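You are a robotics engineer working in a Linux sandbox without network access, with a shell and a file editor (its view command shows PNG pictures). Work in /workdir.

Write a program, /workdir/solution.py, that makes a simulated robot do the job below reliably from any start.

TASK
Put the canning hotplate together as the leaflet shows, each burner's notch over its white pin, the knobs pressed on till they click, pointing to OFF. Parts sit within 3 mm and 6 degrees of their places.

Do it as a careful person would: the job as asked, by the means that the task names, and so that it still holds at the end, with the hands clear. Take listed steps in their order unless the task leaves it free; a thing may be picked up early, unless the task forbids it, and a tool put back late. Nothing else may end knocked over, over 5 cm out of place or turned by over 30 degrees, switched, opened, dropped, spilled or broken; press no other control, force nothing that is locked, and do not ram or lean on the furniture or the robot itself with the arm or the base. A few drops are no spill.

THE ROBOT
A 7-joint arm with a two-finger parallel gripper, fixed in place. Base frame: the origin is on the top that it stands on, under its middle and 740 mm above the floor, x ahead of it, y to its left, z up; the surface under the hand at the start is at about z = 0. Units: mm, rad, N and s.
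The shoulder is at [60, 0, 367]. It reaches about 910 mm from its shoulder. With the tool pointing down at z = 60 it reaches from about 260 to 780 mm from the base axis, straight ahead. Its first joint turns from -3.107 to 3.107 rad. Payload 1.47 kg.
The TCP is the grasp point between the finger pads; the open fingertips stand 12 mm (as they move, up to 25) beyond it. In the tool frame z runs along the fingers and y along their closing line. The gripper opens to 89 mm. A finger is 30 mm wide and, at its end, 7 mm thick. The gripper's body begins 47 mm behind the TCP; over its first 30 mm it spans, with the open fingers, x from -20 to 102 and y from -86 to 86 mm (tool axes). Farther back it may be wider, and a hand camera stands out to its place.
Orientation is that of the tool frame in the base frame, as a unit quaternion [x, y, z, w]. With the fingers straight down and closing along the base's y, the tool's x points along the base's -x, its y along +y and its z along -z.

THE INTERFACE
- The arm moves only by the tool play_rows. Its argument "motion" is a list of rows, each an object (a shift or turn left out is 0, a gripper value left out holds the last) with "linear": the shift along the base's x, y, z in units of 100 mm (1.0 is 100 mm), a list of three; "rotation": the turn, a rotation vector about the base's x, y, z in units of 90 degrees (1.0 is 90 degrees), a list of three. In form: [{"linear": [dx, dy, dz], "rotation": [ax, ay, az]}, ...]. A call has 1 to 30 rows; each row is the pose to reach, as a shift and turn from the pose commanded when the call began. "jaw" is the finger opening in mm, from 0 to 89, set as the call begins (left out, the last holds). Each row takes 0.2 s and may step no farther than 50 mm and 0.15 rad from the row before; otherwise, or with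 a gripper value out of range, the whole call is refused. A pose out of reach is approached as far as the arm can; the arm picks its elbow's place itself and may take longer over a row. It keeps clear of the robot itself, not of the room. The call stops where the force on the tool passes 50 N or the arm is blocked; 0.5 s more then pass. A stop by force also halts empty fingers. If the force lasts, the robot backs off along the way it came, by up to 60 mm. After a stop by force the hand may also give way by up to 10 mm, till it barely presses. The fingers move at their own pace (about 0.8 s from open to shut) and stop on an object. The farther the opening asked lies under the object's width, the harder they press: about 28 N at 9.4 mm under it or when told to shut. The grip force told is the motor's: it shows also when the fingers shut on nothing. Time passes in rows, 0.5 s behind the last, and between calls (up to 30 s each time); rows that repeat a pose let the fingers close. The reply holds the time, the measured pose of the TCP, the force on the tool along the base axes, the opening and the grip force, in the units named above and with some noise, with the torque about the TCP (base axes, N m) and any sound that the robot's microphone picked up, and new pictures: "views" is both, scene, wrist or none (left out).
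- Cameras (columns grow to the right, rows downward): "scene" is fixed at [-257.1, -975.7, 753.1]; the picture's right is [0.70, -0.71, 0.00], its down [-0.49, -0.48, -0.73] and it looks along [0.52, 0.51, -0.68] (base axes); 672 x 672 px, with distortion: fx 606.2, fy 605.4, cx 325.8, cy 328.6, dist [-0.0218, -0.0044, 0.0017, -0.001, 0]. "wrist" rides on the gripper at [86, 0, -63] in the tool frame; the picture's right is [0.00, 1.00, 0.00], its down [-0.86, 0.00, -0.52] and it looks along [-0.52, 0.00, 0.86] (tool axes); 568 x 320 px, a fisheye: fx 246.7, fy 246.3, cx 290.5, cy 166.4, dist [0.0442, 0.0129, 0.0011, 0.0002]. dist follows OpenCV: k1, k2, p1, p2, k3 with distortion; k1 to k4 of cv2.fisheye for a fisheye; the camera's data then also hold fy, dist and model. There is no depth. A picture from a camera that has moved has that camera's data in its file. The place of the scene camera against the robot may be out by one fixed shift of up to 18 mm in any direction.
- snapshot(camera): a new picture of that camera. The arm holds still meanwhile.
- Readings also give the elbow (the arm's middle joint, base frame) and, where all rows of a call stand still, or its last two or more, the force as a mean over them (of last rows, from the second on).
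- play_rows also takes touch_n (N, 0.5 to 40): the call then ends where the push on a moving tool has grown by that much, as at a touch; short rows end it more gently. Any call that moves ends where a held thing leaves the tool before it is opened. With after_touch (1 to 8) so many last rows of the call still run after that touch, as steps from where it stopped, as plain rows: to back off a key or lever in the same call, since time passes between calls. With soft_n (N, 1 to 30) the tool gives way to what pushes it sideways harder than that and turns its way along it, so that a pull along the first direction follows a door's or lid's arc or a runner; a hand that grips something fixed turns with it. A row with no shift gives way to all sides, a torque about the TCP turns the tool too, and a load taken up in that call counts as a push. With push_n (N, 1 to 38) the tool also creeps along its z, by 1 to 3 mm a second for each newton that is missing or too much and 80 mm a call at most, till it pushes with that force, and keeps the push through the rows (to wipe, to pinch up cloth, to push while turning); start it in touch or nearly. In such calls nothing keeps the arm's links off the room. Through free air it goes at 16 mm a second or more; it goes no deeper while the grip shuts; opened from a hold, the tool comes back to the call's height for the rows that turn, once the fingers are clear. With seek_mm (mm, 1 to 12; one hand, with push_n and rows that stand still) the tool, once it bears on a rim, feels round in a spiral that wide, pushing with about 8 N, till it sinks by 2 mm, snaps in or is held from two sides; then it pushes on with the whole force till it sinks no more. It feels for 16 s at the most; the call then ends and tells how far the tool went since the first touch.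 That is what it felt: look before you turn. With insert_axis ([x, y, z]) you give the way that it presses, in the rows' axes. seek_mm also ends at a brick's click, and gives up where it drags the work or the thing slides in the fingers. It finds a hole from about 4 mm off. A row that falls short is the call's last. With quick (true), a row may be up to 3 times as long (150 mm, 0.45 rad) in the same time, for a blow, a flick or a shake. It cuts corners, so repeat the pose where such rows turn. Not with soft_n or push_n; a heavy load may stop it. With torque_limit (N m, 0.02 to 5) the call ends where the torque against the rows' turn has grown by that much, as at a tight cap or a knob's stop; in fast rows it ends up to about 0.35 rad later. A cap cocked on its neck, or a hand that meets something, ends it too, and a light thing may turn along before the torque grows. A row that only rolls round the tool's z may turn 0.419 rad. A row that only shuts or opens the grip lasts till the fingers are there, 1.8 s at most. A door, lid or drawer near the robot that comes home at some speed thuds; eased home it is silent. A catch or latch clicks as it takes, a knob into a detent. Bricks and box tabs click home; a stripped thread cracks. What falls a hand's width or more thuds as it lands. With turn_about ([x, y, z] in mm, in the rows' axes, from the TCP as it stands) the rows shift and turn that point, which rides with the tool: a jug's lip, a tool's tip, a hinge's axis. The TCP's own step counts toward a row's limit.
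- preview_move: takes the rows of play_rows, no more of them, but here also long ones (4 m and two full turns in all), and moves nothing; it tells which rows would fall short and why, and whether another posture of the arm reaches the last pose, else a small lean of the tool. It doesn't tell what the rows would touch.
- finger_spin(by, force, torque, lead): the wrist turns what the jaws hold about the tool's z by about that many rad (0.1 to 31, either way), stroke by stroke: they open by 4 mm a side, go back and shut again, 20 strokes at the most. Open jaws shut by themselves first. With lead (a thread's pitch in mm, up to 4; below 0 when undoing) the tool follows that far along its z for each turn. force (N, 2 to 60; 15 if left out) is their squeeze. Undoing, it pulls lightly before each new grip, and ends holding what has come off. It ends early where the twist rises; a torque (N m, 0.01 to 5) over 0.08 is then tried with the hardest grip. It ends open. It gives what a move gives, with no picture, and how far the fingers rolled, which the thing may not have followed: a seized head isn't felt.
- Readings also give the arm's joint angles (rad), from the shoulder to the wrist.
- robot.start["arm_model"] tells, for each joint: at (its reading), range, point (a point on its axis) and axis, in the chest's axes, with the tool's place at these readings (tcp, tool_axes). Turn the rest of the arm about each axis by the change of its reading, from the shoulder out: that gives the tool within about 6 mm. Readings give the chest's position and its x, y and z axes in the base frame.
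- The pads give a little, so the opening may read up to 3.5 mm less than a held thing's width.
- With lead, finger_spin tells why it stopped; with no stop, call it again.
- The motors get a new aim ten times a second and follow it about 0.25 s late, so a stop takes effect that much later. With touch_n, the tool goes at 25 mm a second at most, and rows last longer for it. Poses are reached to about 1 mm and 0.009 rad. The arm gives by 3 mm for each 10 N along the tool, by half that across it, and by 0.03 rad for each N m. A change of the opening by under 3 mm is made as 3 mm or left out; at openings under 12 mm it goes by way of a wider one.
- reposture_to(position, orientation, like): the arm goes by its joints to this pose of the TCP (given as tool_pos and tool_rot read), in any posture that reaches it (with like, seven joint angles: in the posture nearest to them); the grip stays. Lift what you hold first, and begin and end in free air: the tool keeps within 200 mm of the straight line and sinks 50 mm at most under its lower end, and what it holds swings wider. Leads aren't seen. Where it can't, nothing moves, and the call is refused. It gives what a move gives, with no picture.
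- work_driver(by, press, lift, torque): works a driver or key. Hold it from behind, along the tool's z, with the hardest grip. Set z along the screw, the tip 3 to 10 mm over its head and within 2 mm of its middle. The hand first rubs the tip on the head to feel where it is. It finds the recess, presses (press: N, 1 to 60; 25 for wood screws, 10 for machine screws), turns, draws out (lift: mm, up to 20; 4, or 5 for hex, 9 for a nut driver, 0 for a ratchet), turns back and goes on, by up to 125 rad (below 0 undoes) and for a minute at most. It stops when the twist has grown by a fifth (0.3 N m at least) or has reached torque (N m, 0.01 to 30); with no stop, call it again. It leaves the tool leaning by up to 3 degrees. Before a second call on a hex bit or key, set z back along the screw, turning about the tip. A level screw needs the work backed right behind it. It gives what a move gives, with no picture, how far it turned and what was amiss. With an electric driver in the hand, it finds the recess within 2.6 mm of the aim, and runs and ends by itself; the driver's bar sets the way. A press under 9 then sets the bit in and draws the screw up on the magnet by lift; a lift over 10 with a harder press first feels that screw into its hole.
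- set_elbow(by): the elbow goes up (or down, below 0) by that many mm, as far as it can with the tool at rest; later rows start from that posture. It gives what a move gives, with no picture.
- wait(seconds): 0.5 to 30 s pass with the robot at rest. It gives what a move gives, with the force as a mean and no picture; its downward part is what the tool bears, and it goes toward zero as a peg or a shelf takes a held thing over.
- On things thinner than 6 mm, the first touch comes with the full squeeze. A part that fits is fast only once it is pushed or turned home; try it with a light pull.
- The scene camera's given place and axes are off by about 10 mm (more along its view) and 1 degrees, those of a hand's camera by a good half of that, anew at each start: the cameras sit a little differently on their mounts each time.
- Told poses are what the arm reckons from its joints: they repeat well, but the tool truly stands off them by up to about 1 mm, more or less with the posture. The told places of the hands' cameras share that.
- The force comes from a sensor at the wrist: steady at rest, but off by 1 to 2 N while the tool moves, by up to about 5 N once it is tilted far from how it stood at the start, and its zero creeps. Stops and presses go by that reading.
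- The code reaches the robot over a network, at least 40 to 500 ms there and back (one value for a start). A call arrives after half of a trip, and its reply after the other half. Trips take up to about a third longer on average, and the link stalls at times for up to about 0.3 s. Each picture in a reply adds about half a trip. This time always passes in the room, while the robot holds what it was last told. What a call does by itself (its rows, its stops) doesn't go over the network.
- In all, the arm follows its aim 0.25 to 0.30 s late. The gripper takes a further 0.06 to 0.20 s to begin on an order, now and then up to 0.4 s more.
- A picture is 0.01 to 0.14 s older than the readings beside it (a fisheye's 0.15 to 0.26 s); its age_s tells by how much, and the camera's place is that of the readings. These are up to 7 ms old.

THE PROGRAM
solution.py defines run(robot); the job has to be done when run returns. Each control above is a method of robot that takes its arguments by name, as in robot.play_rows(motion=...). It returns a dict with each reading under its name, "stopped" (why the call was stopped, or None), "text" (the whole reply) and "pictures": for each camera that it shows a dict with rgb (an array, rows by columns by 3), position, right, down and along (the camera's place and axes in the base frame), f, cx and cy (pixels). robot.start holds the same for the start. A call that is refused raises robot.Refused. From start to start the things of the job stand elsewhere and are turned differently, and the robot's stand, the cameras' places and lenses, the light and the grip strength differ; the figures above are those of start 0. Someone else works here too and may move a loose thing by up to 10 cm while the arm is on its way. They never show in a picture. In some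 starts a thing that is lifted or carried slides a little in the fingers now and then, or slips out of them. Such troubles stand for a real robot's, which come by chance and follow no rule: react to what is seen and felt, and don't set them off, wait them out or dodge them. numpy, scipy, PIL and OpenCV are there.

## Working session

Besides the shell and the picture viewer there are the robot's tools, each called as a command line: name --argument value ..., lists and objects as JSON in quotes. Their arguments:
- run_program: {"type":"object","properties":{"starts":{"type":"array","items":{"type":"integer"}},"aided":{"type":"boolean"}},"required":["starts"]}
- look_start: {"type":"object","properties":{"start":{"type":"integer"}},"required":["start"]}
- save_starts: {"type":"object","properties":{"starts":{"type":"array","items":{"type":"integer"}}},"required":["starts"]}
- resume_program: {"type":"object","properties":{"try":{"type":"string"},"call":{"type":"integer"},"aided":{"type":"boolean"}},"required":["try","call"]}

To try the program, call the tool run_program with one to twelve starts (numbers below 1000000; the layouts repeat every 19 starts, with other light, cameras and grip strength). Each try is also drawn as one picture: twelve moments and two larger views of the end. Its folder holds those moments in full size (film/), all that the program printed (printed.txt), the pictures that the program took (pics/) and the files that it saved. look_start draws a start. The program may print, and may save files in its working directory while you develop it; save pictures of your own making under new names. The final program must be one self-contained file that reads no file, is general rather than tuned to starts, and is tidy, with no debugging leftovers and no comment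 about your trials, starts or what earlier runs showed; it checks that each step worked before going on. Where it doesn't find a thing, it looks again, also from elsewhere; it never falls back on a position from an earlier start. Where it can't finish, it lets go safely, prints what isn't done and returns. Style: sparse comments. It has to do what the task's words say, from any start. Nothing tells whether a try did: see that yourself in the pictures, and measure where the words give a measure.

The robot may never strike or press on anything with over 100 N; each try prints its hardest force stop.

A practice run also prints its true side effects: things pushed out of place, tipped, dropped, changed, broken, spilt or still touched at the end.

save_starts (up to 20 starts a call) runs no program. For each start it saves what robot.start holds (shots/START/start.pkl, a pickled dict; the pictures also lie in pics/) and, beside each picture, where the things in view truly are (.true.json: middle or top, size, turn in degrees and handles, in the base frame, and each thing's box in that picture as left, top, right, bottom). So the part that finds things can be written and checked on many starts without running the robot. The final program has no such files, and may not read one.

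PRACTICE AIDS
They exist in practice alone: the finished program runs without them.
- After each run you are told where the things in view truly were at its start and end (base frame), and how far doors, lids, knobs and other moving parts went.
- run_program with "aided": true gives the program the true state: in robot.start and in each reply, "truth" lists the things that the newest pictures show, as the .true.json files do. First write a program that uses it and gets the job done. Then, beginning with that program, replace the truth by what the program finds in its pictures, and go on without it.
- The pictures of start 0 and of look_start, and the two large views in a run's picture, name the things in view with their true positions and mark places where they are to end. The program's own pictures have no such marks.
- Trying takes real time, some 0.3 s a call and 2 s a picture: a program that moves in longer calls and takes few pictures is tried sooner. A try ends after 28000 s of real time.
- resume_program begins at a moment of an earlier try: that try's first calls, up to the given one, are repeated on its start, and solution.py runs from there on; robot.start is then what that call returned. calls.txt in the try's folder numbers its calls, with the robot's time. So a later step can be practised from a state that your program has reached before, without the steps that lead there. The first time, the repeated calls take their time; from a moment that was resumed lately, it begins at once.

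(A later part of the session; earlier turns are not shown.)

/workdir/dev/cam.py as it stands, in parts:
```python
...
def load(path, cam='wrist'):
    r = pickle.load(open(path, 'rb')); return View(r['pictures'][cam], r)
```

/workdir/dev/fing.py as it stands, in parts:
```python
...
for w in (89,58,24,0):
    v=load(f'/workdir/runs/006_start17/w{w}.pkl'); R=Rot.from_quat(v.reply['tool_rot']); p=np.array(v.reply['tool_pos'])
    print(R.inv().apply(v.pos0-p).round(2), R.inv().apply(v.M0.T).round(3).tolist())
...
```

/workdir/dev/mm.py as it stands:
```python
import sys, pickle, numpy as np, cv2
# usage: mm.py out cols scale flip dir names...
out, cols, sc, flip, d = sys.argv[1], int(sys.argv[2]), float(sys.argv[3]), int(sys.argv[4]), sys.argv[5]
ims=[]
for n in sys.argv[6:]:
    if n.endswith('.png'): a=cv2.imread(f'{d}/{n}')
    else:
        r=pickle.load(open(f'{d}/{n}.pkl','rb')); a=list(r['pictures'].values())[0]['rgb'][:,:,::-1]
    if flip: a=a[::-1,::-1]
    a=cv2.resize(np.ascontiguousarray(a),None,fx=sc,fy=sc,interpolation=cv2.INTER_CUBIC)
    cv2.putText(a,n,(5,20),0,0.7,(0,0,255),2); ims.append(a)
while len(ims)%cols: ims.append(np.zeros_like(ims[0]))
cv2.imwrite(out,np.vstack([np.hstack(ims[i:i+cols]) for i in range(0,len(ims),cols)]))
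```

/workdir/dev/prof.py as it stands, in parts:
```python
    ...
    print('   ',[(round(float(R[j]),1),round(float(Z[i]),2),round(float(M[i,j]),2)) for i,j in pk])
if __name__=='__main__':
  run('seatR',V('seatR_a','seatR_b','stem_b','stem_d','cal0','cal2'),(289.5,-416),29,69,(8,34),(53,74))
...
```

View /workdir/dev/a.png

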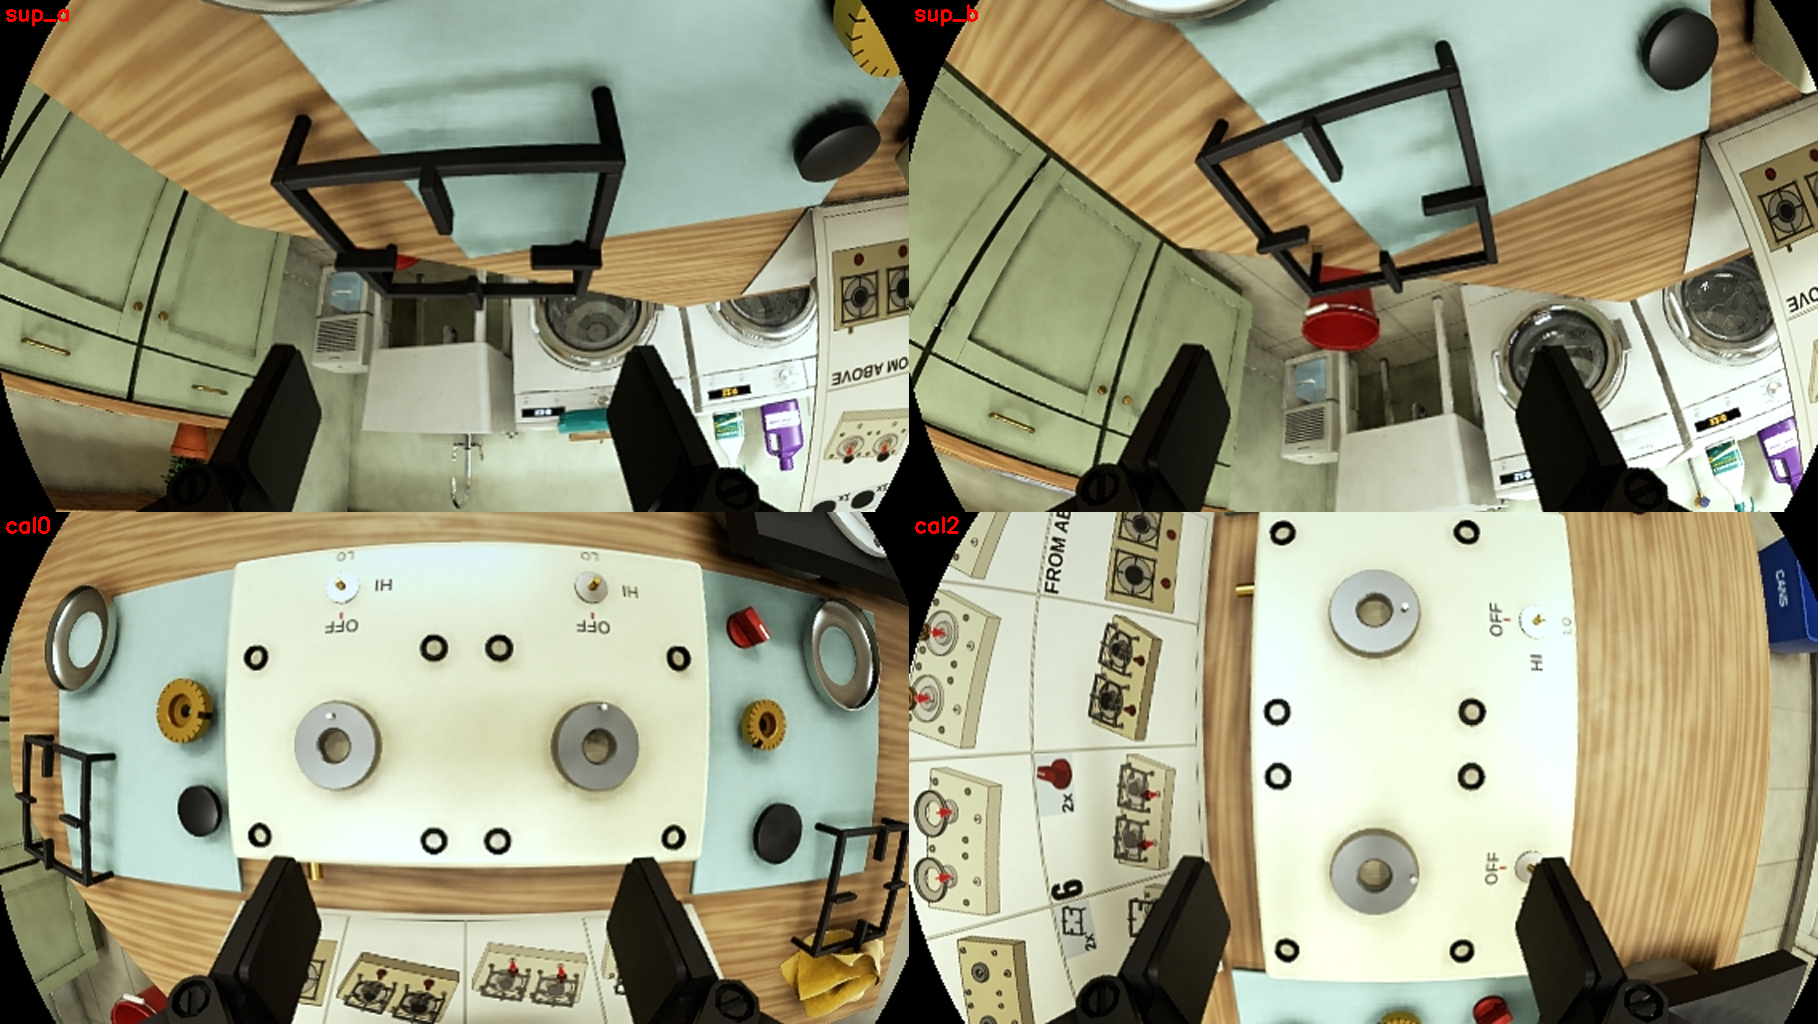

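```bash
cd /workdir; python3 - <<'E'
import json,pickle,numpy as np
s=pickle.load(open('shots/0/start.pkl','rb'))
print(s.keys()); print(s['arm_model']); print({k:v for k,v in s['pictures']['wrist'].items() if k!='rgb'})
for s in range(5,19):
    t=json.load(open(f'shots/{s}/pics/000_scene.true.json'))['things']
    print(s,'|'.join(f"{x['name'].replace('canning hotplate','hp').replace('burner ','').replace('pan ','').replace('drip ','').replace('large ','L').replace('small ','S')[:7]} {x['centre'][0]:.0f},{x['centre'][1]:.0f} y{x['yaw']:.0f}"+(f" t{x['tilt']}" if x['tilt'] else '') for x in t if 'yaw' in x and 'board' not in x['name']))
E
cat runs/008_start17/solution.py | tail -30 | cut -c1-200; cat runs/008_start17/printed.txt | cut -c1-220 | head -40
python3 dev/mm.py dev/a.png 3 1.15 0 runs/007_start17 over_ring26 over_largeburnerhead110 over_smallburnerhead152 over_largeburnercap187 over_knob253 put_knob273 put_ring76 put_largeburnerhead118 put_smallburnercap228
```

```text
dict_keys(['stopped', 'text', 't', 'tool_pos', 'tool_rot', 'ft_force', 'wrist_torque', 'width', 'grasp_force', 'joint angles', 'elbow', 'chest position', 'chest axes', 'pictures', 'arm_model'])
{'at': [-1.56416, -0.185, 0.06946, 2.19196, 0.01396, 1.13464, 1.64009], 'range': [[-3.05433, 3.05433], [-2.02458, 2.05949], [-3.05433, 3.05433], [-0.05236, 3.15905], [-3.05433, 3.05433], [-1.65806, 3.10669], [-3.05433, 3.05433]], 'point': [[60.0, 0.0, 0.0], [60.0, 0.0, 0.0], [59.6, 53.9, 288.0], [63.6, 2.4, 297.7], [88.3, -339.8, 223.1], [88.3, -339.8, 223.1], [93.6, -415.6, 126.1]], 'axis': [[0.0, 0.0, 1.0], [1.0, 0.0066, 0.0], [-0.0012, 0.1839, 0.9829], [0.9971, 0.0748, -0.0128], [0.0624, -0.9041, -0.4228], [0.9976, 0.0689, -0.0001], [-0.0001, 0.0003, -1.0]], 'slides': [False, False, False, False, False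, False, False], 'tcp': [93.5, -415.6, -23.7], 'tool_axes': [[-1.0, 0.0003, 0.0001], [0.0003, 1.0, 0.0003], [-0.0001, 0.0003, -1.0]]}
{'position': array([   7.2, -415.1,  406.3]), 'right': array([ 1.4e-03,  1.0e+00, -5.0e-04]), 'down': array([ 0.8564, -0.0009,  0.5163]), 'along': array([ 0.5163, -0.0011, -0.8564]), 'f': 246.7, 'cx': 290.5, 'cy': 166.4, 'fy': 246.3, 'dist': array([0.0442, 0.0129, 0.0011, 0.0002]), 'model': 'fisheye', 'age_s': 0.163}
5 hp 270,-330 y-90|ring 187,55 y-90|Lhead 285,-580 y-125|Lcap 380,-80 y-90|support 408,50 y-101 t4|ring 184,-769 y169|Shead 288,-30 y-85|Scap 380,-580 y-90|support 348,-713 y-90|hp knob 180,-80 y-50|hp knob 178,-602 y-109|hp leaf 538,-340 y-90
6 hp 284,-341 y-89|ring 187,55 y-90|Lhead 285,-580 y-125|Lcap 380,-80 y-90|support 385,110 y-24 t4|ring 165,-748 y-180|Shead 257,-99 y9|Scap 380,-580 y-90|support 348,-713 y-90|hp knob 180,-80 y-50|hp knob 198,-592 y71
7 hp 289,-337 y-90|ring 187,55 y-90|Lhead 264,-580 y103|Lcap 366,-80 y-168|support 377,47 y-168|ring 160,-749 y-39|Shead 285,-80 y-55|Scap 380,-580 y-90|support 372,-745 y-100 t3|hp knob 180,-80 y-50|hp knob 83,-568 y-180|hp leaf 530,-330 y-90
8 hp 284,-340 y-91|ring 187,55 y-90|Lhead 305,-627 y-102|Lcap 380,-80 y-90|support 381,117 y-152 t3|ring 130,-717 y65|Shead 276,-104 y83|Scap 380,-580 y-90|support 357,-772 y-58 t4|hp knob 180,-80 y-50|hp knob 114,-568 y59 t19|hp leaf 530,-330 y-90
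9 hp 270,-330 y-90|ring 187,55 y-90|Lhead 285,-580 y-125|Lcap 385,-96 y-1|support 397,71 y-78 t4|ring 202,-727 y-159|Shead 264,-102 y-131|Scap 387,-593 y-46|support 374,-722 y-179 t4|hp knob 180,-80 y-50|hp knob 199,-574 y135|hp leaf 530,-330 y-90
10 hp 270,-330 y-90|ring 187,55 y-90|Lhead 237,-570 y161|Lcap 395,-65 y82|support 364,102 y-76 t3|ring 145,-752 y126|Shead 285,-80 y-55|Scap 351,-600 y-79|support 397,-745 y-129 t4|hp knob 180,-80 y-50|hp knob 75,-591 y-168
11 hp 270,-330 y-90|ring 187,55 y-90|Lhead 274,-590 y-122|Lcap 380,-80 y-90|support 425,61 y77 t3|ring 152,-720 y75|Shead 311,-113 y3|Scap 369,-585 y-87|support 420,-698 y4 t4|hp knob 256,-82 y9|hp knob 169,-595 y-127|hp leaf 535,-321 y-90
12 hp 332,-187 y-91|ring 237,205 y-90|Lhead 335,-430 y-125|Lcap 430,70 y-90|support 484,214 y-95 t4|ring 183,-576 y48|Shead 335,70 y-55|Scap 430,-430 y-90|support 438,-589 y-121 t4|hp knob 230,70 y-50|hp knob 222,-438 y157|hp leaf 585,-157 y-91
13 hp 278,-233 y-91|ring 187,155 y-90|Lhead 285,-480 y-125|Lcap 407,31 y9|support 367,207 y47 t4|ring 180,-607 y81|Shead 285,20 y-55|Scap 380,-480 y-90|support 374,-653 y-108 t4|hp knob 180,20 y-50|hp knob 161,-504 y33|hp leaf 530,-230 y-90
14 hp 270,-330 y-90|ring 187,55 y-90|Lhead 279,-568 y75|Lcap 359,-78 y-117|support 401,65 y-18 t3|ring 172,-708 y-126|Shead 274,-69 y-106|Scap 415,-599 y159|support 413,-740 y131 t4|hp knob 180,-80 y-50|hp knob 116,-585 y128 t22|hp leaf 530,-330 y-90
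15 hp 274,-334 y-89|ring 187,55 y-90|Lhead 271,-606 y-151|Lcap 383,-64 y-76|support 365,126 y-168 t3|ring 115,-695 y-4 t8|Shead 289,-108 y70|Scap 379,-564 y-89|support 388,-755 y-39 t4|hp knob 180,-80 y-50|hp knob 67,-567 y38|hp leaf 530,-330 y-90
16 hp 270,-330 y-90|ring 187,55 y-90|Lhead 276,-562 y25|Lcap 408,-21 y-103|support 412,118 y161 t3|ring 207,-716 y0|Shead 260,-65 y149|Scap 359,-586 y26|support 390,-743 y-141 t4|hp knob 180,-80 y-50|hp knob 180,-580 y-130|hp leaf 530,-344 y-90
17 hp 270,-330 y-90|ring 187,55 y-90|Lhead 257,-577 y168|Lcap 367,-36 y-29|support 430,95 y0 t3|ring 167,-744 y92|Shead 267,-69 y58|Scap 346,-568 y171|support 347,-766 y-11 t4|hp knob 180,-80 y-50|hp knob 32,-581 y-9|hp leaf 530,-330 y-90
18 hp 288,-337 y-92|ring 187,55 y-90|Lhead 285,-580 y-125|Lcap 380,-80 y-90|support 372,141 y-16 t4|ring 166,-761 y179|Shead 353,5 y121|Scap 380,-580 y-90|support 357,-764 y-22 t3|hp knob 180,-80 y-50|hp knob 126,-568 y-12
        raw(a, [dict(linear=list(dp / 100), rotation=list(dr / (np.pi / 2)))] * 2)
    a.p, a.R = np.array(p, float), R
def sync(a):
    a.p = np.array(a.last['tool_pos'], float)
def pick(a, name, p, R, w, ztip):
    z = R.apply([0, 0, 1]); p = np.r_[p, ztip] - z * tip(w)
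    travel(a, p + [0, 0, 30], R, jaw=w + 16); trim(a, p + [0, 0, 30], R)
    play(a, swing(a.p, R, p, R, 8) + [(p, R)]); st(a, 'at ' + name)
    raw(a, [{}], jaw=0); st(a, 'shut')
    play(a, swing(a.p, R, p + [0, 0, 25], R, 8)); play(a, swing(a.p, R, p + [0, 0, 100], R, 20) + [(p + [0, 0, 100], R)] * 3); st(a, 'lifted')
    shot(a, 'hand_' + name.replace(' ', '') + str(int(a.last['t']))); truth(a, name)
    return p
def put(a, name, p, R, w, drop=14, **kw):
    p = np.array(p, float); h = p + [0, 0, drop]
    travel(a, h, R, up=175); trim(a, h, R); st(a, 'over ' + str(p.round(1)))
    shot(a, 'over_' + name.replace(' ', '') + str(int(a.last['t']))); truth(a, name)
    raw(a, [dict(linear=[0, 0, -0.01 * i]) for i in range(1, drop + 5)], touch_n=3); st(a, 'touch'); sync(a)
    if kw:
        raw(a, [{}] * 10, **kw); st(a, 'seek'); sync(a)
    raw(a, [{}], jaw=w + 12); st(a, 'open')
    play(a, swing(a.p, R, a.p + [0, 0, 60], R, 15))
    shot(a, 'put_' + name.replace(' ', '') + str(int(a.last['t']))); truth(a, name)
def u(deg): return np.array([np.cos(np.radians(deg)), np.sin(np.radians(deg))])
def run(robot):
    a = Arm(robot)
    r = raw(a, [dict(linear=[0, 0, -0.01 * i]) for i in range(1, 19)], touch_n=3); print(r['text'])
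    r = raw(a, [{}]*2); st(a,'hold')
    r = raw(a, [dict(linear=[0, 0, 0.01 * i]) for i in range(1, 9)]); st(a,'up')
    for i in range(11):
        r = raw(a, [dict(linear=[0, 0, -0.01])]*2); st(a,'dn')
t: 159.1
tool_pos: [289.3, -416.1, 93.8]
tool_rot: [0.001, 1.0, 0.0, -0.001]
ft_force: [-0.1, -0.4, -1.2]
wrist_torque: [0.04, -0.03, 0.0]
width: 43.6
grasp_force: 27.8
joint angles: [-0.688, 0.476, -0.361, 2.211, 0.337, 0.506, 1.836]
elbow: [186.1, -126.9, 605.0]
joints allow a turn about the tool's z of: [1.745, -5.934]
chest position: [0.2, 0.1, 367.1]
chest axes: [[1.0, 0.0, 0.0], [0.0, 1.0, 0.0], [0.0, 0.0, 1.0]]
stops so far: 1, the hardest at 50 N
stopped in row 18: the force on the tool passed its limit at 50 N (the readings are from after the stop); the commanded pose is now the measured one
  hold: t=161.0 p=[289.3, -415.7, 93.6] F=[0.1, 0.0, -1.4] T=[0.01, -0.01, 0.0] w=43.6 g=28.1 ['mean force: [0.02, -0.14, -1.14]', 'stops so far: 1, the hardest at 50 N']
  up: t=163.6 p=[289.3, -416.2, 102.0] F=[-0.1, -0.1, -1.5] T=[0.01, -0.03, -0.01] w=43.6 g=27.5 ['stops so far: 1, the hardest at 50 N']
  dn: t=165.0 p=[289.1, -416.0, 100.9] F=[0.0, -0.2, -1.4] T=[0.02, -0.01, -0.01] w=43.6 g=27.6 ['stops so far: 1, the hardest at 50 N']
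  dn: t=166.3 p=[289.2, -415.7, 99.9] F=[0.1, -0.1, -1.5] T=[0.02, 0.0, 0.0] w=43.6 g=27.7 ['stops so far: 1, the hardest at 50 N']
  dn: t=167.7 p=[288.9, -415.8, 98.3] F=[0.1, -0.2, -1.5] T=[0.03, 0.0, 0.0] w=43.6 g=27.8 ['stops so far: 1, the hardest at 50 N']
  dn: t=169.2 p=[288.9, -415.7, 98.0] F=[0.2, -0.1, -1.5] T=[0.02, 0.01, 0.0] w=43.6 g=27.8 ['stops so far: 1, the hardest at 50 N']
  dn: t=170.5 p=[289.0, -415.7, 96.6] F=[0.0, 0.0, -1.5] T=[0.01, -0.01, 0.0] w=43.6 g=27.8 ['stops so far: 1, the hardest at 50 N']
  dn: t=172.0 p=[289.0, -415.8, 95.9] F=[0.1, -0.2, -1.5] T=[0.03, 0.01, 0.0] w=43.6 g=27.6 ['stops so far: 1, the hardest at 50 N']
  dn: t=173.5 p=[288.7, -415.8, 94.9] F=[0.1, -0.1, -1.4] T=[0.02, 0.0, 0.0] w=43.6 g=27.7 ['stops so far: 1, the hardest at 50 N']
  dn: t=174.8 p=[288.9, -415.9, 93.7] F=[0.0, -0.2, -1.0] T=[0.01, 0.0, 0.0] w=43.6 g=27.9 ['stops so far: 1, the hardest at 50 N']
  dn: t=176.2 p=[288.9, -415.8, 93.7] F=[-0.1, 0.0, -0.2] T=[0.01, -0.01, 0.01] w=43.6 g=26.8 ['stops so far: 1, the hardest at 50 N']
  dn: t=177.6 p=[288.9, -415.9, 93.7] F=[-0.6, 0.9, 2.3] T=[0.03, -0.02, 0.0] w=43.6 g=28.2 ['stops so far: 1, the hardest at 50 N']
  dn: t=179.2 p=[288.8, -415.5, 93.7] F=[-0.1, 0.6, 0.4] T=[0.0, 0.0, 0.0] w=43.6 g=27.7 ['stops so far: 2, the hardest at 50 N', 'stopped in row 2: the force on the tool ']
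```

View /workdir/dev/a.png

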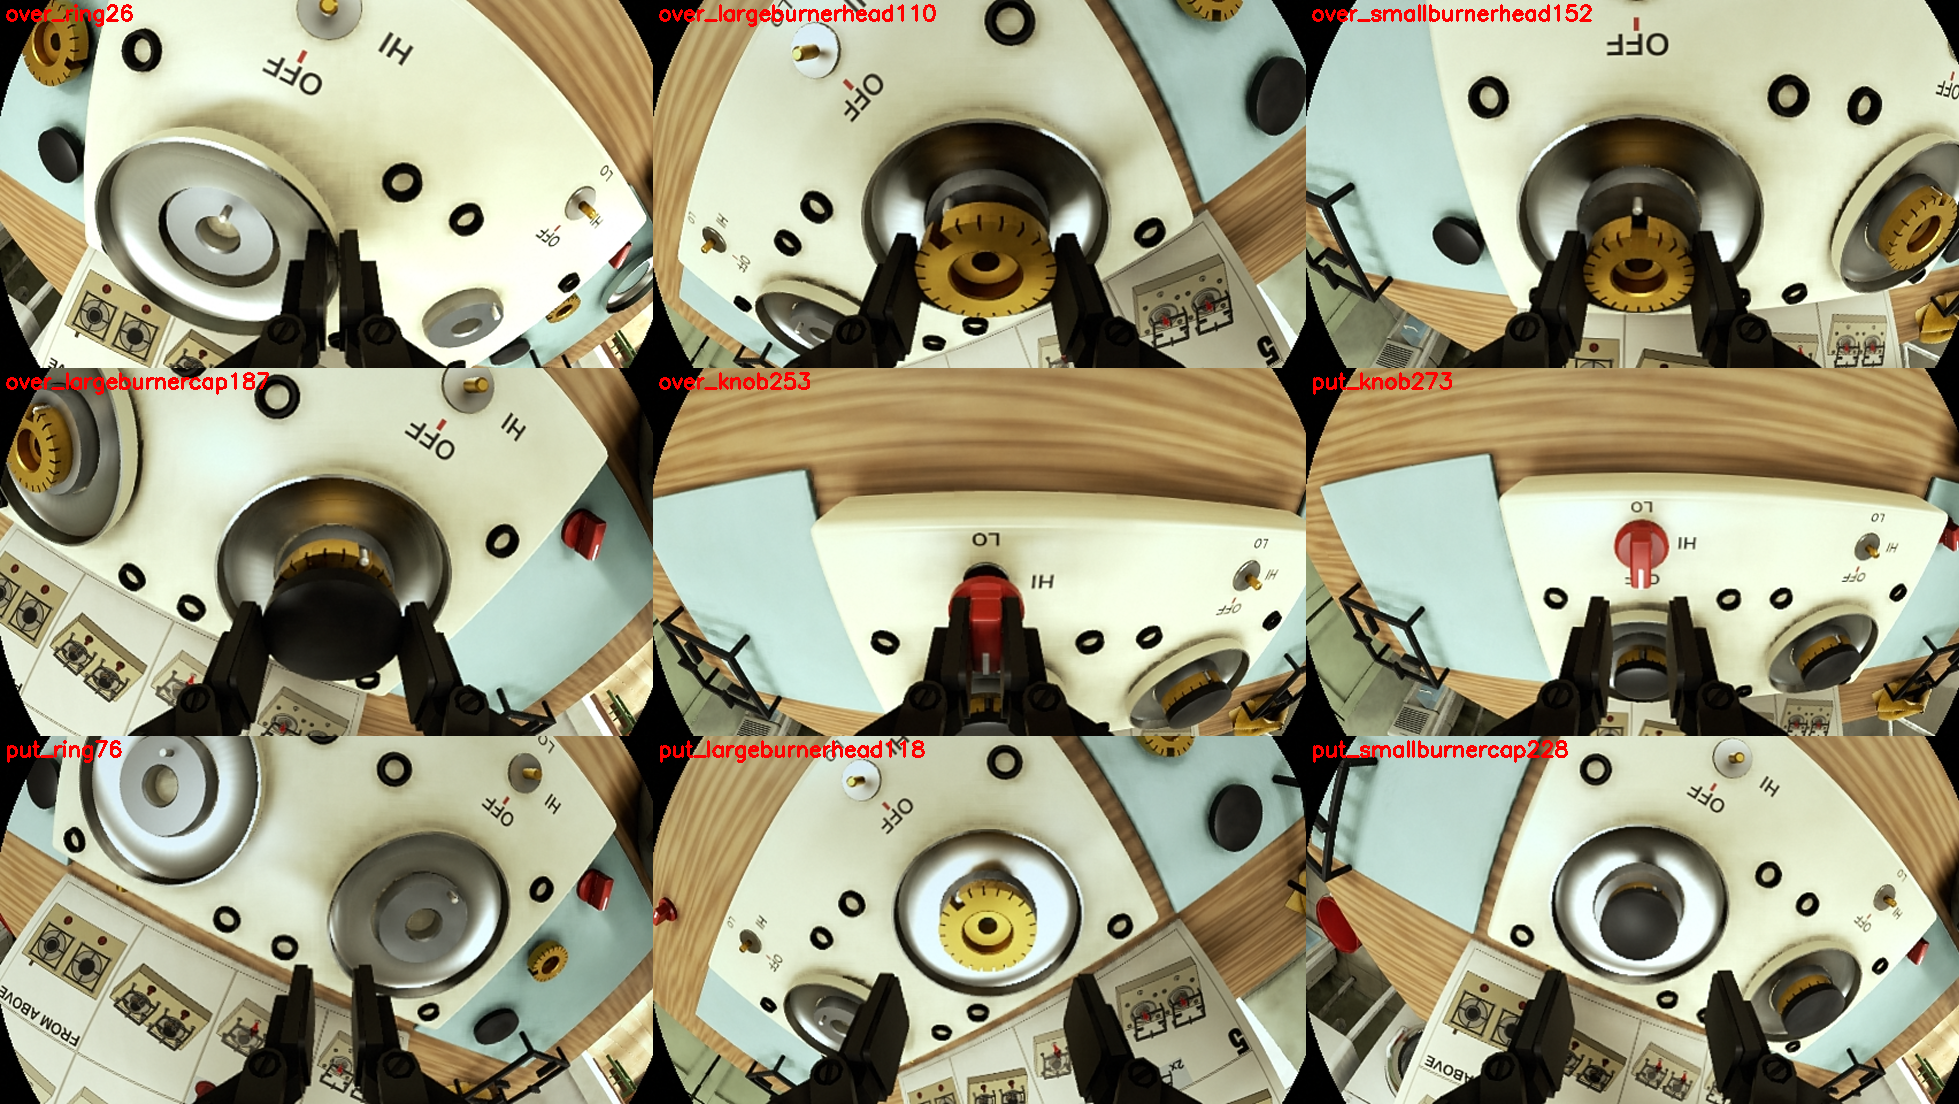

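```bash
cd /workdir; cat > src/00_head.py <<'E'
"""Assembles the canning hotplate: drip rings, burner heads, caps, pan supports, knobs."""
from itertools import product

import cv2
import numpy as np
from scipy.spatial import ConvexHull
from scipy.spatial.transform import Rotation

UP = np.array([0., 0., 1.])
DEG = np.pi / 180
E
cat > src/10_geom.py <<'E'


# ---------------------------------------------------------------- poses

def rot(vector):
    return Rotation.from_rotvec(vector).as_matrix()


def rotvec(T):
    return Rotation.from_matrix(T[..., :3, :3]).as_rotvec()


def pose(position=(0, 0, 0), turn=(0, 0, 0)):
    T = np.eye(4)
    T[:3, :3], T[:3, 3] = rot(turn), position
    return T


def upright(x, y, z, yaw=0.):
    return pose((x, y, z), (0, 0, yaw))


def spun(yaw):
    return upright(0, 0, 0, yaw)


def inv(T):
    return np.linalg.inv(T)


def apply(T, points):
    return np.asarray(points, float) @ T[:3, :3].T + T[:3, 3]


def raised(T, height):
    return pose(UP * height) @ T


def nudged(T, step):
    return T @ pose(step[:3], step[3:6])


def offset(T, other):
    D = inv(T) @ other
    return np.r_[D[:3, 3], rotvec(D)]


def norm(v):
    return np.linalg.norm(v, axis=-1)


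def unit(v):
    return v / (norm(v)[..., None] + 1e-12)


def distance(A, B):
    return norm(A[:3, 3] - B[:3, 3])


def angle(A, B):
    return norm(offset(A, B)[3:])


def wrap(a, period=2 * np.pi):
    return (a + period / 2) % period - period / 2


def heading(T):
    return np.arctan2(T[1, 0] - T[0, 1], T[0, 0] + T[1, 1])


def tilt(T):
    return np.arccos(np.clip(T[2, 2], -1, 1))


def around(angles, radius=1., z=0.):
    return np.stack(np.broadcast_arrays(radius * np.cos(angles), radius * np.sin(angles), z), -1)


def circle(radius, z, count):
    return around(np.arange(count) * 2 * np.pi / count, radius, z)


def fingertip(width):
    """How far the fingertips stand beyond the TCP: the fingers swing on an arc."""
    return np.sqrt(55 ** 2 - ((width - 18) / 2) ** 2) - 30


def tool_pose(reply):
    return pose(reply["tool_pos"], Rotation.from_quat(reply["tool_rot"]).as_rotvec())
E
cat > src/20_view.py <<'E'


# ---------------------------------------------------------------- pictures

class Solid:
    """A convex body: its faces, and points along its edges with the two faces that meet there."""

    def __init__(self, corners, spacing=3.):
        self.corners = corners = np.asarray(corners, float)
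        hull = ConvexHull(corners)
        self.planes = np.unique(hull.equations.round(4), axis=0)
        normals, samples = hull.equations[:, :3], []
        for i, k in product(range(len(normals)), range(3)):
            j = hull.neighbors[i, k]
            if j > i and normals[i] @ normals[j] < 0.9999:
                a, b = corners[np.delete(hull.simplices[i], k)]
                count = max(1, round(norm(b - a) / spacing))
                samples += [(a + (b - a) * (n + .5) / count, b - a, normals[i], normals[j]) for n in range(count)]
        self.points, self.tangents, self.left, self.right = np.array(samples).transpose(1, 0, 2)

    def outline(self, eye):
        sight = eye - self.points
        keep = ((self.left * sight).sum(1) > 0) != ((self.right * sight).sum(1) > 0)
        outward = unit(np.cross(self.tangents[keep], sight[keep]))
        sign = np.sign((outward * (self.left + self.right)[keep]).sum(1))
        return self.points[keep], outward * sign[:, None]

    def entry(self, eye, points, margin=0.):
        """Where the sight lines enter the body: 1 is at the point, infinity is never."""
        rate = (points - eye) @ self.planes[:, :3].T
        t = (margin - self.planes[:, :3] @ eye - self.planes[:, 3]) / np.where(rate == 0, 1e-9, rate)
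        enter, leave = np.where(rate < 0, t, 0).max(1), np.where(rate >= 0, t, np.inf).min(1)
        return np.where(enter < leave, enter, np.inf)


def block(xs, ys, zs, spacing=3.):
    return Solid(list(product(xs, ys, zs)), spacing)


def lathe(profile, at=(0, 0, 0), sides=48):
    return Solid(np.vstack([circle(r / np.cos(np.pi / sides), z, sides) for r, z in profile]) + at)


def finger_boxes(width):
    """Extents along x, y and z, in the tool frame, of the parts of both fingers."""
    tip = fingertip(width)
    parts = ((15, 0, 7, -18, 0), (15, 0, 12, -42, -18), (17, 4, 26, -62, -38), (17, 4, 40, -75, -55))
    return [((-x, x), (side * (width / 2 + inner), side * (width / 2 + outer)), (tip + back, tip + front))
            for x, inner, outer, back, front in parts for side in (-1, 1)]


class View:
    """A wrist picture, with the camera's told place corrected by the error of its mount."""

    def __init__(self, reply, mount):
        picture = reply["pictures"]["wrist"]
        self.image = picture["rgb"].astype(np.float32)
        axes = np.array([picture["right"], picture["down"], picture["along"]]).T
        self.told = pose(picture["position"], rotvec(axes))
        self.camera = self.told @ mount
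        self.focal = np.array([picture["f"], picture["fy"]])
        self.centre = np.array([picture["cx"], picture["cy"]])
        self.bend = np.r_[1, picture["dist"]][::-1]
        self.tool = tool_pose(reply)
        self.fingers = [block(*box, spacing=99) for box in finger_boxes(reply["width"])]

    @property
    def eye(self):
        return self.camera[:3, 3]

    def project(self, points, camera=None):
        q = apply(inv(self.camera if camera is None else camera), points)
        theta = np.arctan2(norm(q[..., :2]), q[..., 2])
        return unit(q[..., :2]) * (theta * np.polyval(self.bend, theta ** 2))[..., None] * self.focal + self.centre

    def colours(self, pixels):
        grid = pixels.astype(np.float32)
        return np.maximum(cv2.remap(self.image, grid, None, cv2.INTER_CUBIC, borderMode=cv2.BORDER_REPLICATE), 0)

    def framed(self, pixels, border=4):
        size = np.array(self.image.shape[1::-1])
        inside = ((pixels > border) & (pixels < size - 1 - border)).all(-1)
        return inside & (norm((pixels - self.centre) / self.focal) < 1.08)

    def shows(self, points, others=()):
        """Which points lie in the picture, clear of the fingers and not behind the other things."""
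        seen = self.framed(self.project(points))
        for solids, T, depth in [(self.fingers, self.tool, 9.)] + list(others):
            eye, local = apply(inv(T), self.eye), apply(inv(T), points)
            for solid in solids:
                seen &= solid.entry(eye, local, 1.) > depth
        return seen

    def flat(self, height, middle, half, step):
        """The picture laid out on a level plane: the points, their colours and which of them are seen."""
        grid = np.arange(-half, half + step / 2, step)
        points = np.stack(np.meshgrid(middle[0] + grid, middle[1] + grid, [height], indexing="ij"), -1)[:, :, 0]
        pixels = self.project(points)
        free = np.ones(self.image.shape[:2], np.float32)
        for solid in self.fingers:
            corners = self.project(apply(self.tool, np.vstack([solid.corners, solid.points])))
            cv2.fillConvexPoly(free, cv2.convexHull(corners.astype(np.int32)), 0)
        free = cv2.remap(cv2.erode(free, np.ones((5, 5))), pixels.astype(np.float32), None, cv2.INTER_NEAREST)
        return points, self.colours(pixels), self.framed(pixels, 2) & (free > 0)


def darkness(rgb):
    return -np.log(rgb.mean(-1) + 25)


def redness(rgb):
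    return 1.5 * (rgb[..., 0] - rgb[..., 1]) / (rgb[..., 0] + rgb[..., 1] + 30)


def yellowness(rgb):
    return 2 * (rgb[..., 1] - rgb[..., 2]) / (rgb[..., 1] + rgb[..., 2] + 30)


def find_edges(view, shape, T, reach, others=()):
    """For the shape's edge points in sight: the nearest fitting edge in the picture, across each."""
    points, outward, toned = shape.edges(apply(inv(T), view.eye))
    seen = view.shows(apply(T, points), others)
    points, outward, toned = points[seen], outward[seen], toned[seen]
    if not len(points):
        return points, np.zeros((0, 2)), np.zeros(0), np.zeros(0)
    pixels = view.project(apply(T, points))
    normals = unit(view.project(apply(T, points + outward)) - pixels)
    steps = np.arange(-reach - 2, reach + 2.1, .5)
    colours = view.colours(pixels[:, None] + normals[:, None] * steps[:, None])
    contrast = norm(colours[:, 4:] - colours[:, :-4])
    before, middle, after = contrast[:, 1:-3], contrast[:, 2:-2], contrast[:, 3:-1]
    strength = middle / (middle + 40) * ((middle >= before) & (middle > after) & (middle > 12))
    if shape.tone:
        tone = shape.tone(colours)
        strength *= np.where(toned[:, None], np.clip((tone[:, :-8] - tone[:, 8:]) / .5, 0, 1), 1)
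    best = np.arange(len(points)), np.argmax(strength * np.exp(-.5 * (steps[4:-4] / reach) ** 2), 1)
    fine = (before - after)[best] / np.minimum((before - 2 * middle + after)[best], -1e-6) / 4
    gap = steps[4:-4][best[1]] + np.clip(fine, -.5, .5) + shape.bloom * toned
    return points, normals, (pixels * normals).sum(1) + gap, np.minimum(strength[best] / .5, 1)


def misfit(view, T, found, camera=None):
    points, normals, levels, _ = found
    return (view.project(apply(T, points), camera) * normals).sum(1) - levels


def descend(residuals, weights, drift, x, scale):
    """Reweighted Gauss-Newton steps on edge residuals (px) and a prior (in standard deviations)."""
    for _ in range(3):
        r, d = residuals(x), drift(x)
        probes = np.eye(len(x)) * 1e-4
        J = np.array([residuals(x + h) - r for h in probes]).T / 1e-4
        D = np.array([drift(x + h) - d for h in probes]).T / 1e-4
        w = weights / (1 + (r / scale) ** 2) ** 2
        x = x - np.linalg.solve(J.T * w @ J + D.T @ D, J.T @ (w * r) + D.T @ d)
    return x


def fit(shape, T, views, slack, reaches=(8, 5, 3, 2, 2), others=(), anchor=None):
    """Moves the shape onto its edges in the views. Returns its pose and the share of its edges that match.

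    slack tells by how much (mm and degrees) it may be off from T, along and about the anchor's axes."""
    start, sigma = T, np.array(slack) * np.repeat([1, DEG], 3)
    axes = np.kron(np.eye(2), (np.eye(4) if anchor is None else inv(anchor) @ T)[:3, :3])
    x, match = np.zeros(6), 0.
    for reach in reaches:
        found = [find_edges(view, shape, T, reach, others) for view in views]
        strength = np.concatenate([f[3] for f in found])
        if len(strength) < 6:
            return start, 0.

        def residuals(x):
            return np.concatenate([misfit(view, nudged(start, x), f) for view, f in zip(views, found)])

        weights = np.concatenate([f[3] * min(3, 150 / max(len(f[3]), 1)) for f in found])
        x = descend(residuals, weights, lambda x: axes @ x / sigma, x, .6 * reach)
        T = nudged(start, x)
        match = np.mean((np.abs(residuals(x)) < 1.2) & (strength > .3))
    return T, match
E
cat > src/30_parts.py <<'E'


# ---------------------------------------------------------------- the things

class Shape:
    """A thing with its origin under its middle: convex solids, level circles and a tone that sets it off."""
    tone, bloom, solids, circles = None, 0., (), ()

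    def edges(self, eye):
        groups = []
        for solid in self.solids if self.tone else ():
            points, outward = solid.outline(eye)
            free = np.ones(len(points), bool)
            for other in self.solids:
                if other is not solid:
                    free &= np.isinf(other.entry(eye, points + outward * 1.5))
                    free &= np.isinf(other.entry(eye, points + outward * .2))
            groups.append((points[free], outward[free], np.ones(free.sum(), bool)))
        for radius, z in self.circles:
            points = circle(radius, z, int(1.5 * radius))
            points = points[self.open_to(eye, points)]
            outward = unit(np.cross(np.cross(UP, points), eye - points))
            groups.append((points, outward, np.zeros(len(points), bool)))
        return [np.concatenate(column) for column in zip(*groups)]

    def open_to(self, eye, points):
        return np.full(len(points), eye[2] > points[0, 2])


class Hotplate(Shape):
    """Origin on its top, midway between the burners; x points to its back."""
    tone = staticmethod(darkness)
    HEIGHT, PITCH = 58, 64.5
    seats = np.array([[0, 86., 0], [0, -86., 0]])
    stems = seats + (-111, 0, 0)
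    grommets = np.array([(x, y + dy, 0) for y in (86, -86) for x, dy in product((-PITCH, PITCH), repeat=2)]) if 0 else None

    def __init__(self, profile=((9.4, 0), (8.4, 5))):
        p = self.PITCH
        self.grommets = np.array([seat + (x, y, 0) for seat in self.seats for x in (-p, p) for y in (-p, p)])
        self.solids = [lathe(profile, at, 24) for at in self.grommets]


class Support(Shape):
    tone = staticmethod(darkness)

    def __init__(self, d=(4, 32, 40, 4, 2.5, 30, 36, 48, 68.5)):
        bw, b0, b1, lr, pw, pr, p0, p1, po = d
        p = Hotplate.PITCH
        quarter = [block((p - bw, p + bw), (-p - bw, p + bw), (b0, b1), 5), block((pr, po), (-pw, pw), (p0, p1), 4),
                   lathe([(lr, 0), (lr, b0)], (p, p, 0), 16)]
        self.solids = [Solid(apply(spun(k * np.pi / 2), solid.corners), 4) for k in range(4) for solid in quarter]
E
cat > dev/lib.py <<'E'
import glob, pickle, sys, numpy as np, cv2
def source(upto='99'):
    return ''.join(open(f).read() for f in sorted(glob.glob('/workdir/src/*.py')) if f.split('/')[-1][:2] <= upto)
exec(compile(source(), 'all', 'exec'))
np.set_printoptions(precision=2, suppress=True, linewidth=200)
M17 = pose([1.53,3.4,-.52], np.radians([.59,-.37,-.07]))
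def rd(path): return pickle.load(open('/workdir/runs/'+path+'.pkl','rb'))
def overlay(view, shape, T, size=480, half=None, reach=2, others=(), gamma=.8, label=''):
    f = find_edges(view, shape, T, reach, others)
    allp = view.project(apply(T, shape.edges(apply(inv(T), view.eye))[0]))
    allp = allp[view.framed(allp,0)] if view.framed(allp,0).any() else np.array([[284,160.]])
    c = (allp.min(0)+allp.max(0))/2; half = half or (allp.max(0)-allp.min(0)).max()/2+12
    k = size/(2*half); A = np.array([[k,0,size/2-k*c[0]],[0,k,size/2-k*c[1]]])
    im = cv2.warpAffine(view.image, A, (size,size), flags=cv2.INTER_CUBIC)
    im = np.ascontiguousarray((255*(np.clip(im,0,255)/255)**gamma).astype(np.uint8)[:,:,::-1])
    if len(f[0]):
        px = view.project(apply(T,f[0])); r = misfit(view,T,f)
        for p,n,e,s in zip(px,f[1],r,f[3]):
            q = (A@np.r_[p,1]*16).astype(int)
            cv2.circle(im,tuple(map(int,q)),20,(0,255,0) if abs(e)<1.2 and s>.3 else (0,0,255),-1,cv2.LINE_AA,4)
    cv2.putText(im,label,(4,16),0,.5,(255,0,255),2)
    return im
def grid(ims,cols,out='/workdir/dev/a.png'):
    ims=list(ims)
    while len(ims)%cols: ims.append(np.zeros_like(ims[0]))
    cv2.imwrite(out,np.vstack([np.hstack(ims[i:i+cols]) for i in range(0,len(ims),cols)]))
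E
cat > dev/t1.py <<'E'
from lib import *
import time
S=Support()
vs=[View(rd('005_start17/'+n),M17) for n in ('sup_a','sup_b')]
t=time.time()
T,m=fit(S,pose((347,-766,4),(0,0,-11*DEG)),vs,(10,10,5,5,5,10),reaches=(12,8,5,3,2,2)); print(T[:3,3],rotvec(T)/DEG,m,time.time()-t)
grid([overlay(v,S,T,900,gamma=.6) for v in vs],2)
E
cd dev; python3 t1.py
```

```text
[ 347.33 -764.67    3.24] [  3.85  -0.14 -10.96] 0.7044534412955465 0.19133234024047852
```

View /workdir/dev/a.png

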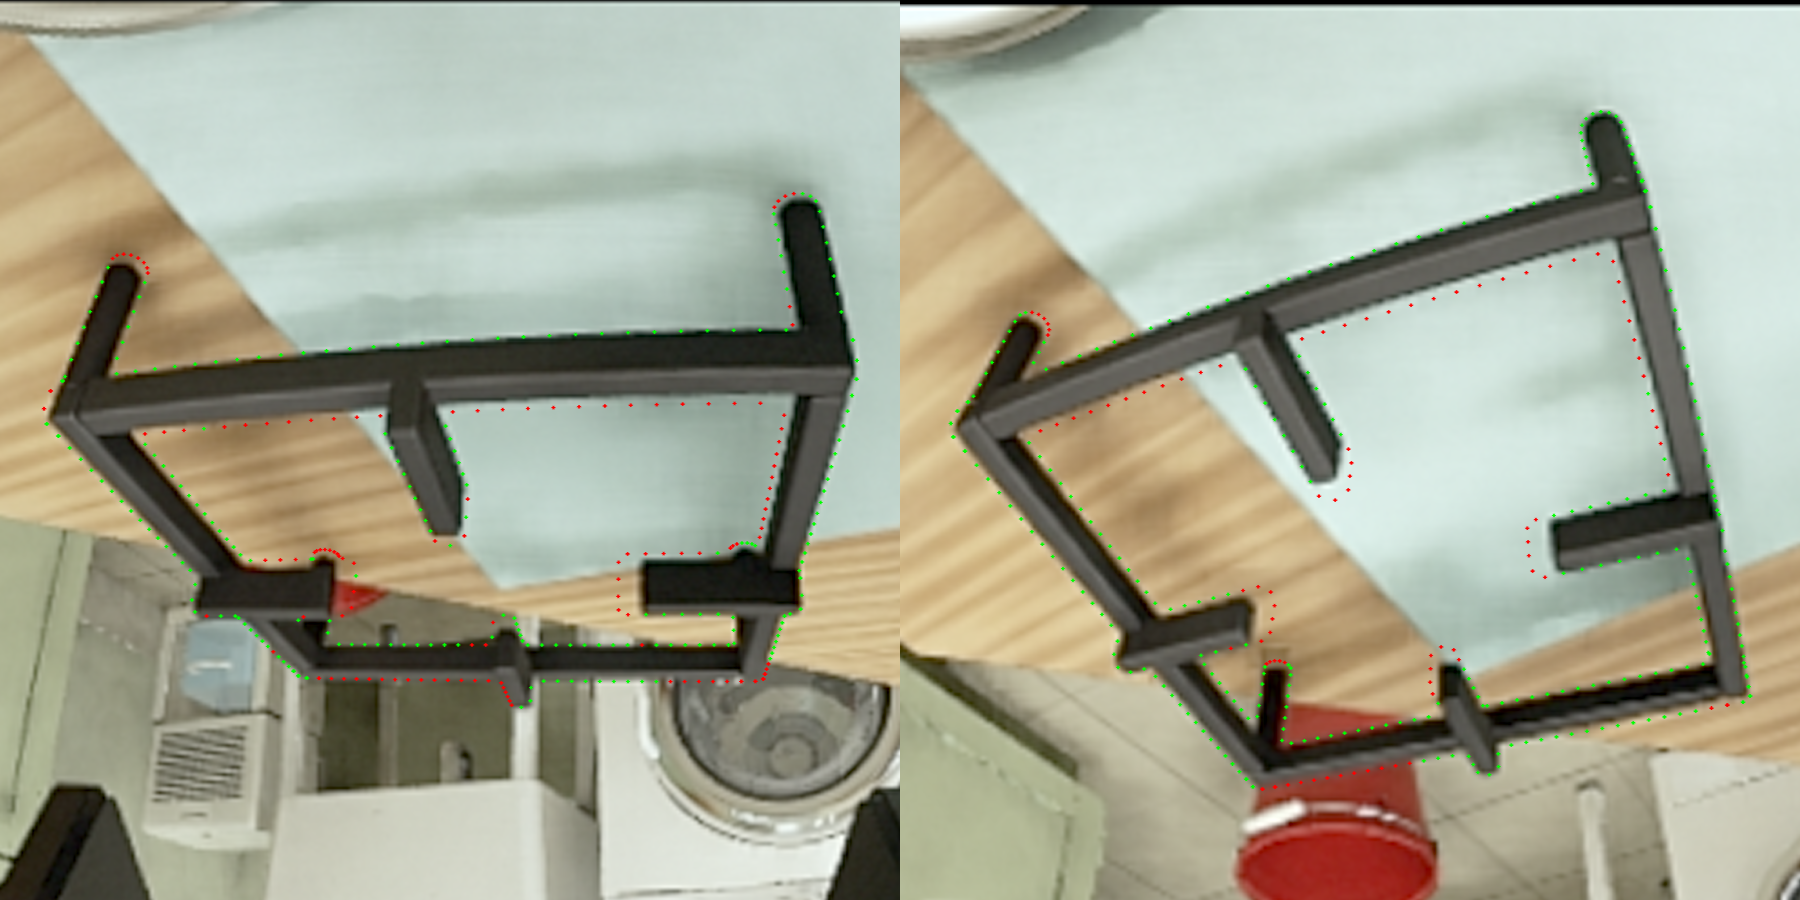

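```bash
cd /workdir/dev; cat > t2.py <<'E'
from lib import *
class Sup(Shape):
    tone = staticmethod(darkness)
    def __init__(self, d):
        bw, b0, b1, lr, pw, pr, p0, p1, po, p, tr, tz, self.bloom, z0 = d
        quarter = [block((p - bw, p + bw), (-p - bw, p + bw), (b0, b1), 5), block((pr, po), (-pw, pw), (p0, p1), 4),
                   lathe([(tr,z0),(lr, tz), (lr, b0)], (p, p, 0), 16)]
        self.solids = [Solid(apply(spun(k * np.pi / 2), solid.corners), 3) for k in range(4) for solid in quarter]
def refine(cls, d, groups, free, iters=8, slack=(10,10,5,5,5,10)):
    """groups: [T, views]; joint GN on dims and poses, with nearest-sample correspondences"""
    d=np.array(d,float)
    for it in range(iters):
        S=cls(d); R=[];W=[];JD=[];JP=[]
        alts=[cls(d+np.eye(len(d))[i]*.05) for i in free]
        for g,G in enumerate(groups):
            G[0],m=fit(S,G[0],G[1],slack,reaches=(4,2)); T=G[0]
            for v in G[1]:
                f=find_edges(v,S,T,4 if it<3 else 2); r=misfit(v,T,f)
                if not len(r): continue
                eye=apply(inv(T),v.eye); cols=[]
                for A in alts:
                    P=A.edges(eye)[0]; D=norm(f[0][:,None]-P[None]); Q=P[D.argmin(1)]
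                    c=(misfit(v,T,(Q,)+f[1:])-r-(A.bloom-S.bloom))/.05; c[D.min(1)>.2]=0; cols.append(c)
                JD.append(np.array(cols).T); R.append(r); W.append(f[3]/(1+(r/(2 if it<3 else .7))**2)**2)
                J=np.zeros((len(r),6*len(groups)))
                for k in range(6): J[:,6*g+k]=(misfit(v,nudged(T,np.eye(6)[k]*1e-4),f)-r)/1e-4
                JP.append(J)
        J=np.hstack([np.vstack(JD),np.vstack(JP)]); r=np.concatenate(R); w=np.concatenate(W)
        H=J.T*w@J+np.eye(J.shape[1])*.5; x=-np.linalg.solve(H,J.T@(w*r)); d[free]+=x[:len(free)]
        print(d, 'rms',np.sqrt((w*r*r).sum()/w.sum()).round(3), 'inl',np.mean(abs(r)<1.2).round(2))
    print('sd',np.sqrt(np.diag(np.linalg.inv(H)))[:len(free)]*.5)
    for G in groups: print(G[0][:3,3],rotvec(G[0])/DEG)
    return d
if __name__=='__main__':
    vs=[View(rd('005_start17/'+n),M17) for n in ('sup_a','sup_b')]+[View(rd('003_start17/'+n),M17) for n in ('sup_a',)]
    G=[[pose((347.3,-764.7,3.3),np.radians([3.85,0,-11])),vs[:2]]]
    d=refine(Sup,(3,32,40,3.5,2.5,34,38,48,68,64.5,2,2,0,0),G,[0,1,2,3,4,5,6,7,8,9,10,11,12])
    grid([overlay(v,Sup(d),G[0][0],900,gamma=.6) for v in vs[:2]],2)
E
python3 t2.py
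```

```text
Traceback (most recent call last):
  File "/workdir/dev/t2.py", line 35, in <module>
    vs=[View(rd('005_start17/'+n),M17) for n in ('sup_a','sup_b')]+[View(rd('003_start17/'+n),M17) for n in ('sup_a',)]
                                                                    ~~~~^^^^^^^^^^^^^^^^^^^^^^^^^^
  File "all", line 164, in __init__
  File "all", line 100, in tool_pose
KeyError: 'tool_pos'
```

```bash
cd /workdir/dev; sed -i "s/+\[View(rd('003_start17\/'+n),M17) for n in ('sup_a',)\]//" t2.py; python3 t2.py
```

```text
[ 3.27 31.46 39.09  3.85  2.63 34.42 37.35 48.17 67.94 64.71  2.04  1.75 -0.01  0.  ] rms 0.449 inl 0.92
[ 3.31 31.33 38.82  3.86  2.59 34.49 37.13 48.08 67.95 64.74  1.84  1.55 -0.02  0.  ] rms 0.315 inl 0.93
[ 3.36 31.38 38.81  3.87  2.6  34.49 37.13 48.13 67.97 64.76  1.48  1.58  0.    0.  ] rms 0.313 inl 0.93
[ 3.29 31.42 38.84  3.81  2.56 34.53 37.19 48.06 67.86 64.73  1.48  1.59 -0.08  0.  ] rms 0.174 inl 0.94
[ 3.27 31.43 38.85  3.79  2.55 34.54 37.22 48.05 67.81 64.71  1.47  1.6  -0.11  0.  ] rms 0.172 inl 0.94
[ 3.26 31.44 38.85  3.78  2.54 34.54 37.23 48.05 67.79 64.71  1.46  1.61 -0.11  0.  ] rms 0.172 inl 0.94
[ 3.26 31.45 38.86  3.78  2.54 34.54 37.24 48.05 67.79 64.71  1.45  1.61 -0.12  0.  ] rms 0.172 inl 0.94
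[ 3.26 31.45 38.87  3.78  2.54 34.54 37.24 48.06 67.79 64.7   1.45  1.62 -0.12  0.  ] rms 0.172 inl 0.94
sd [0.06 0.25 0.26 0.07 0.07 0.11 0.26 0.27 0.13 0.05 0.48 0.27 0.08]
[ 346.87 -764.53    3.93] [  3.51  -0.07 -10.96]
```

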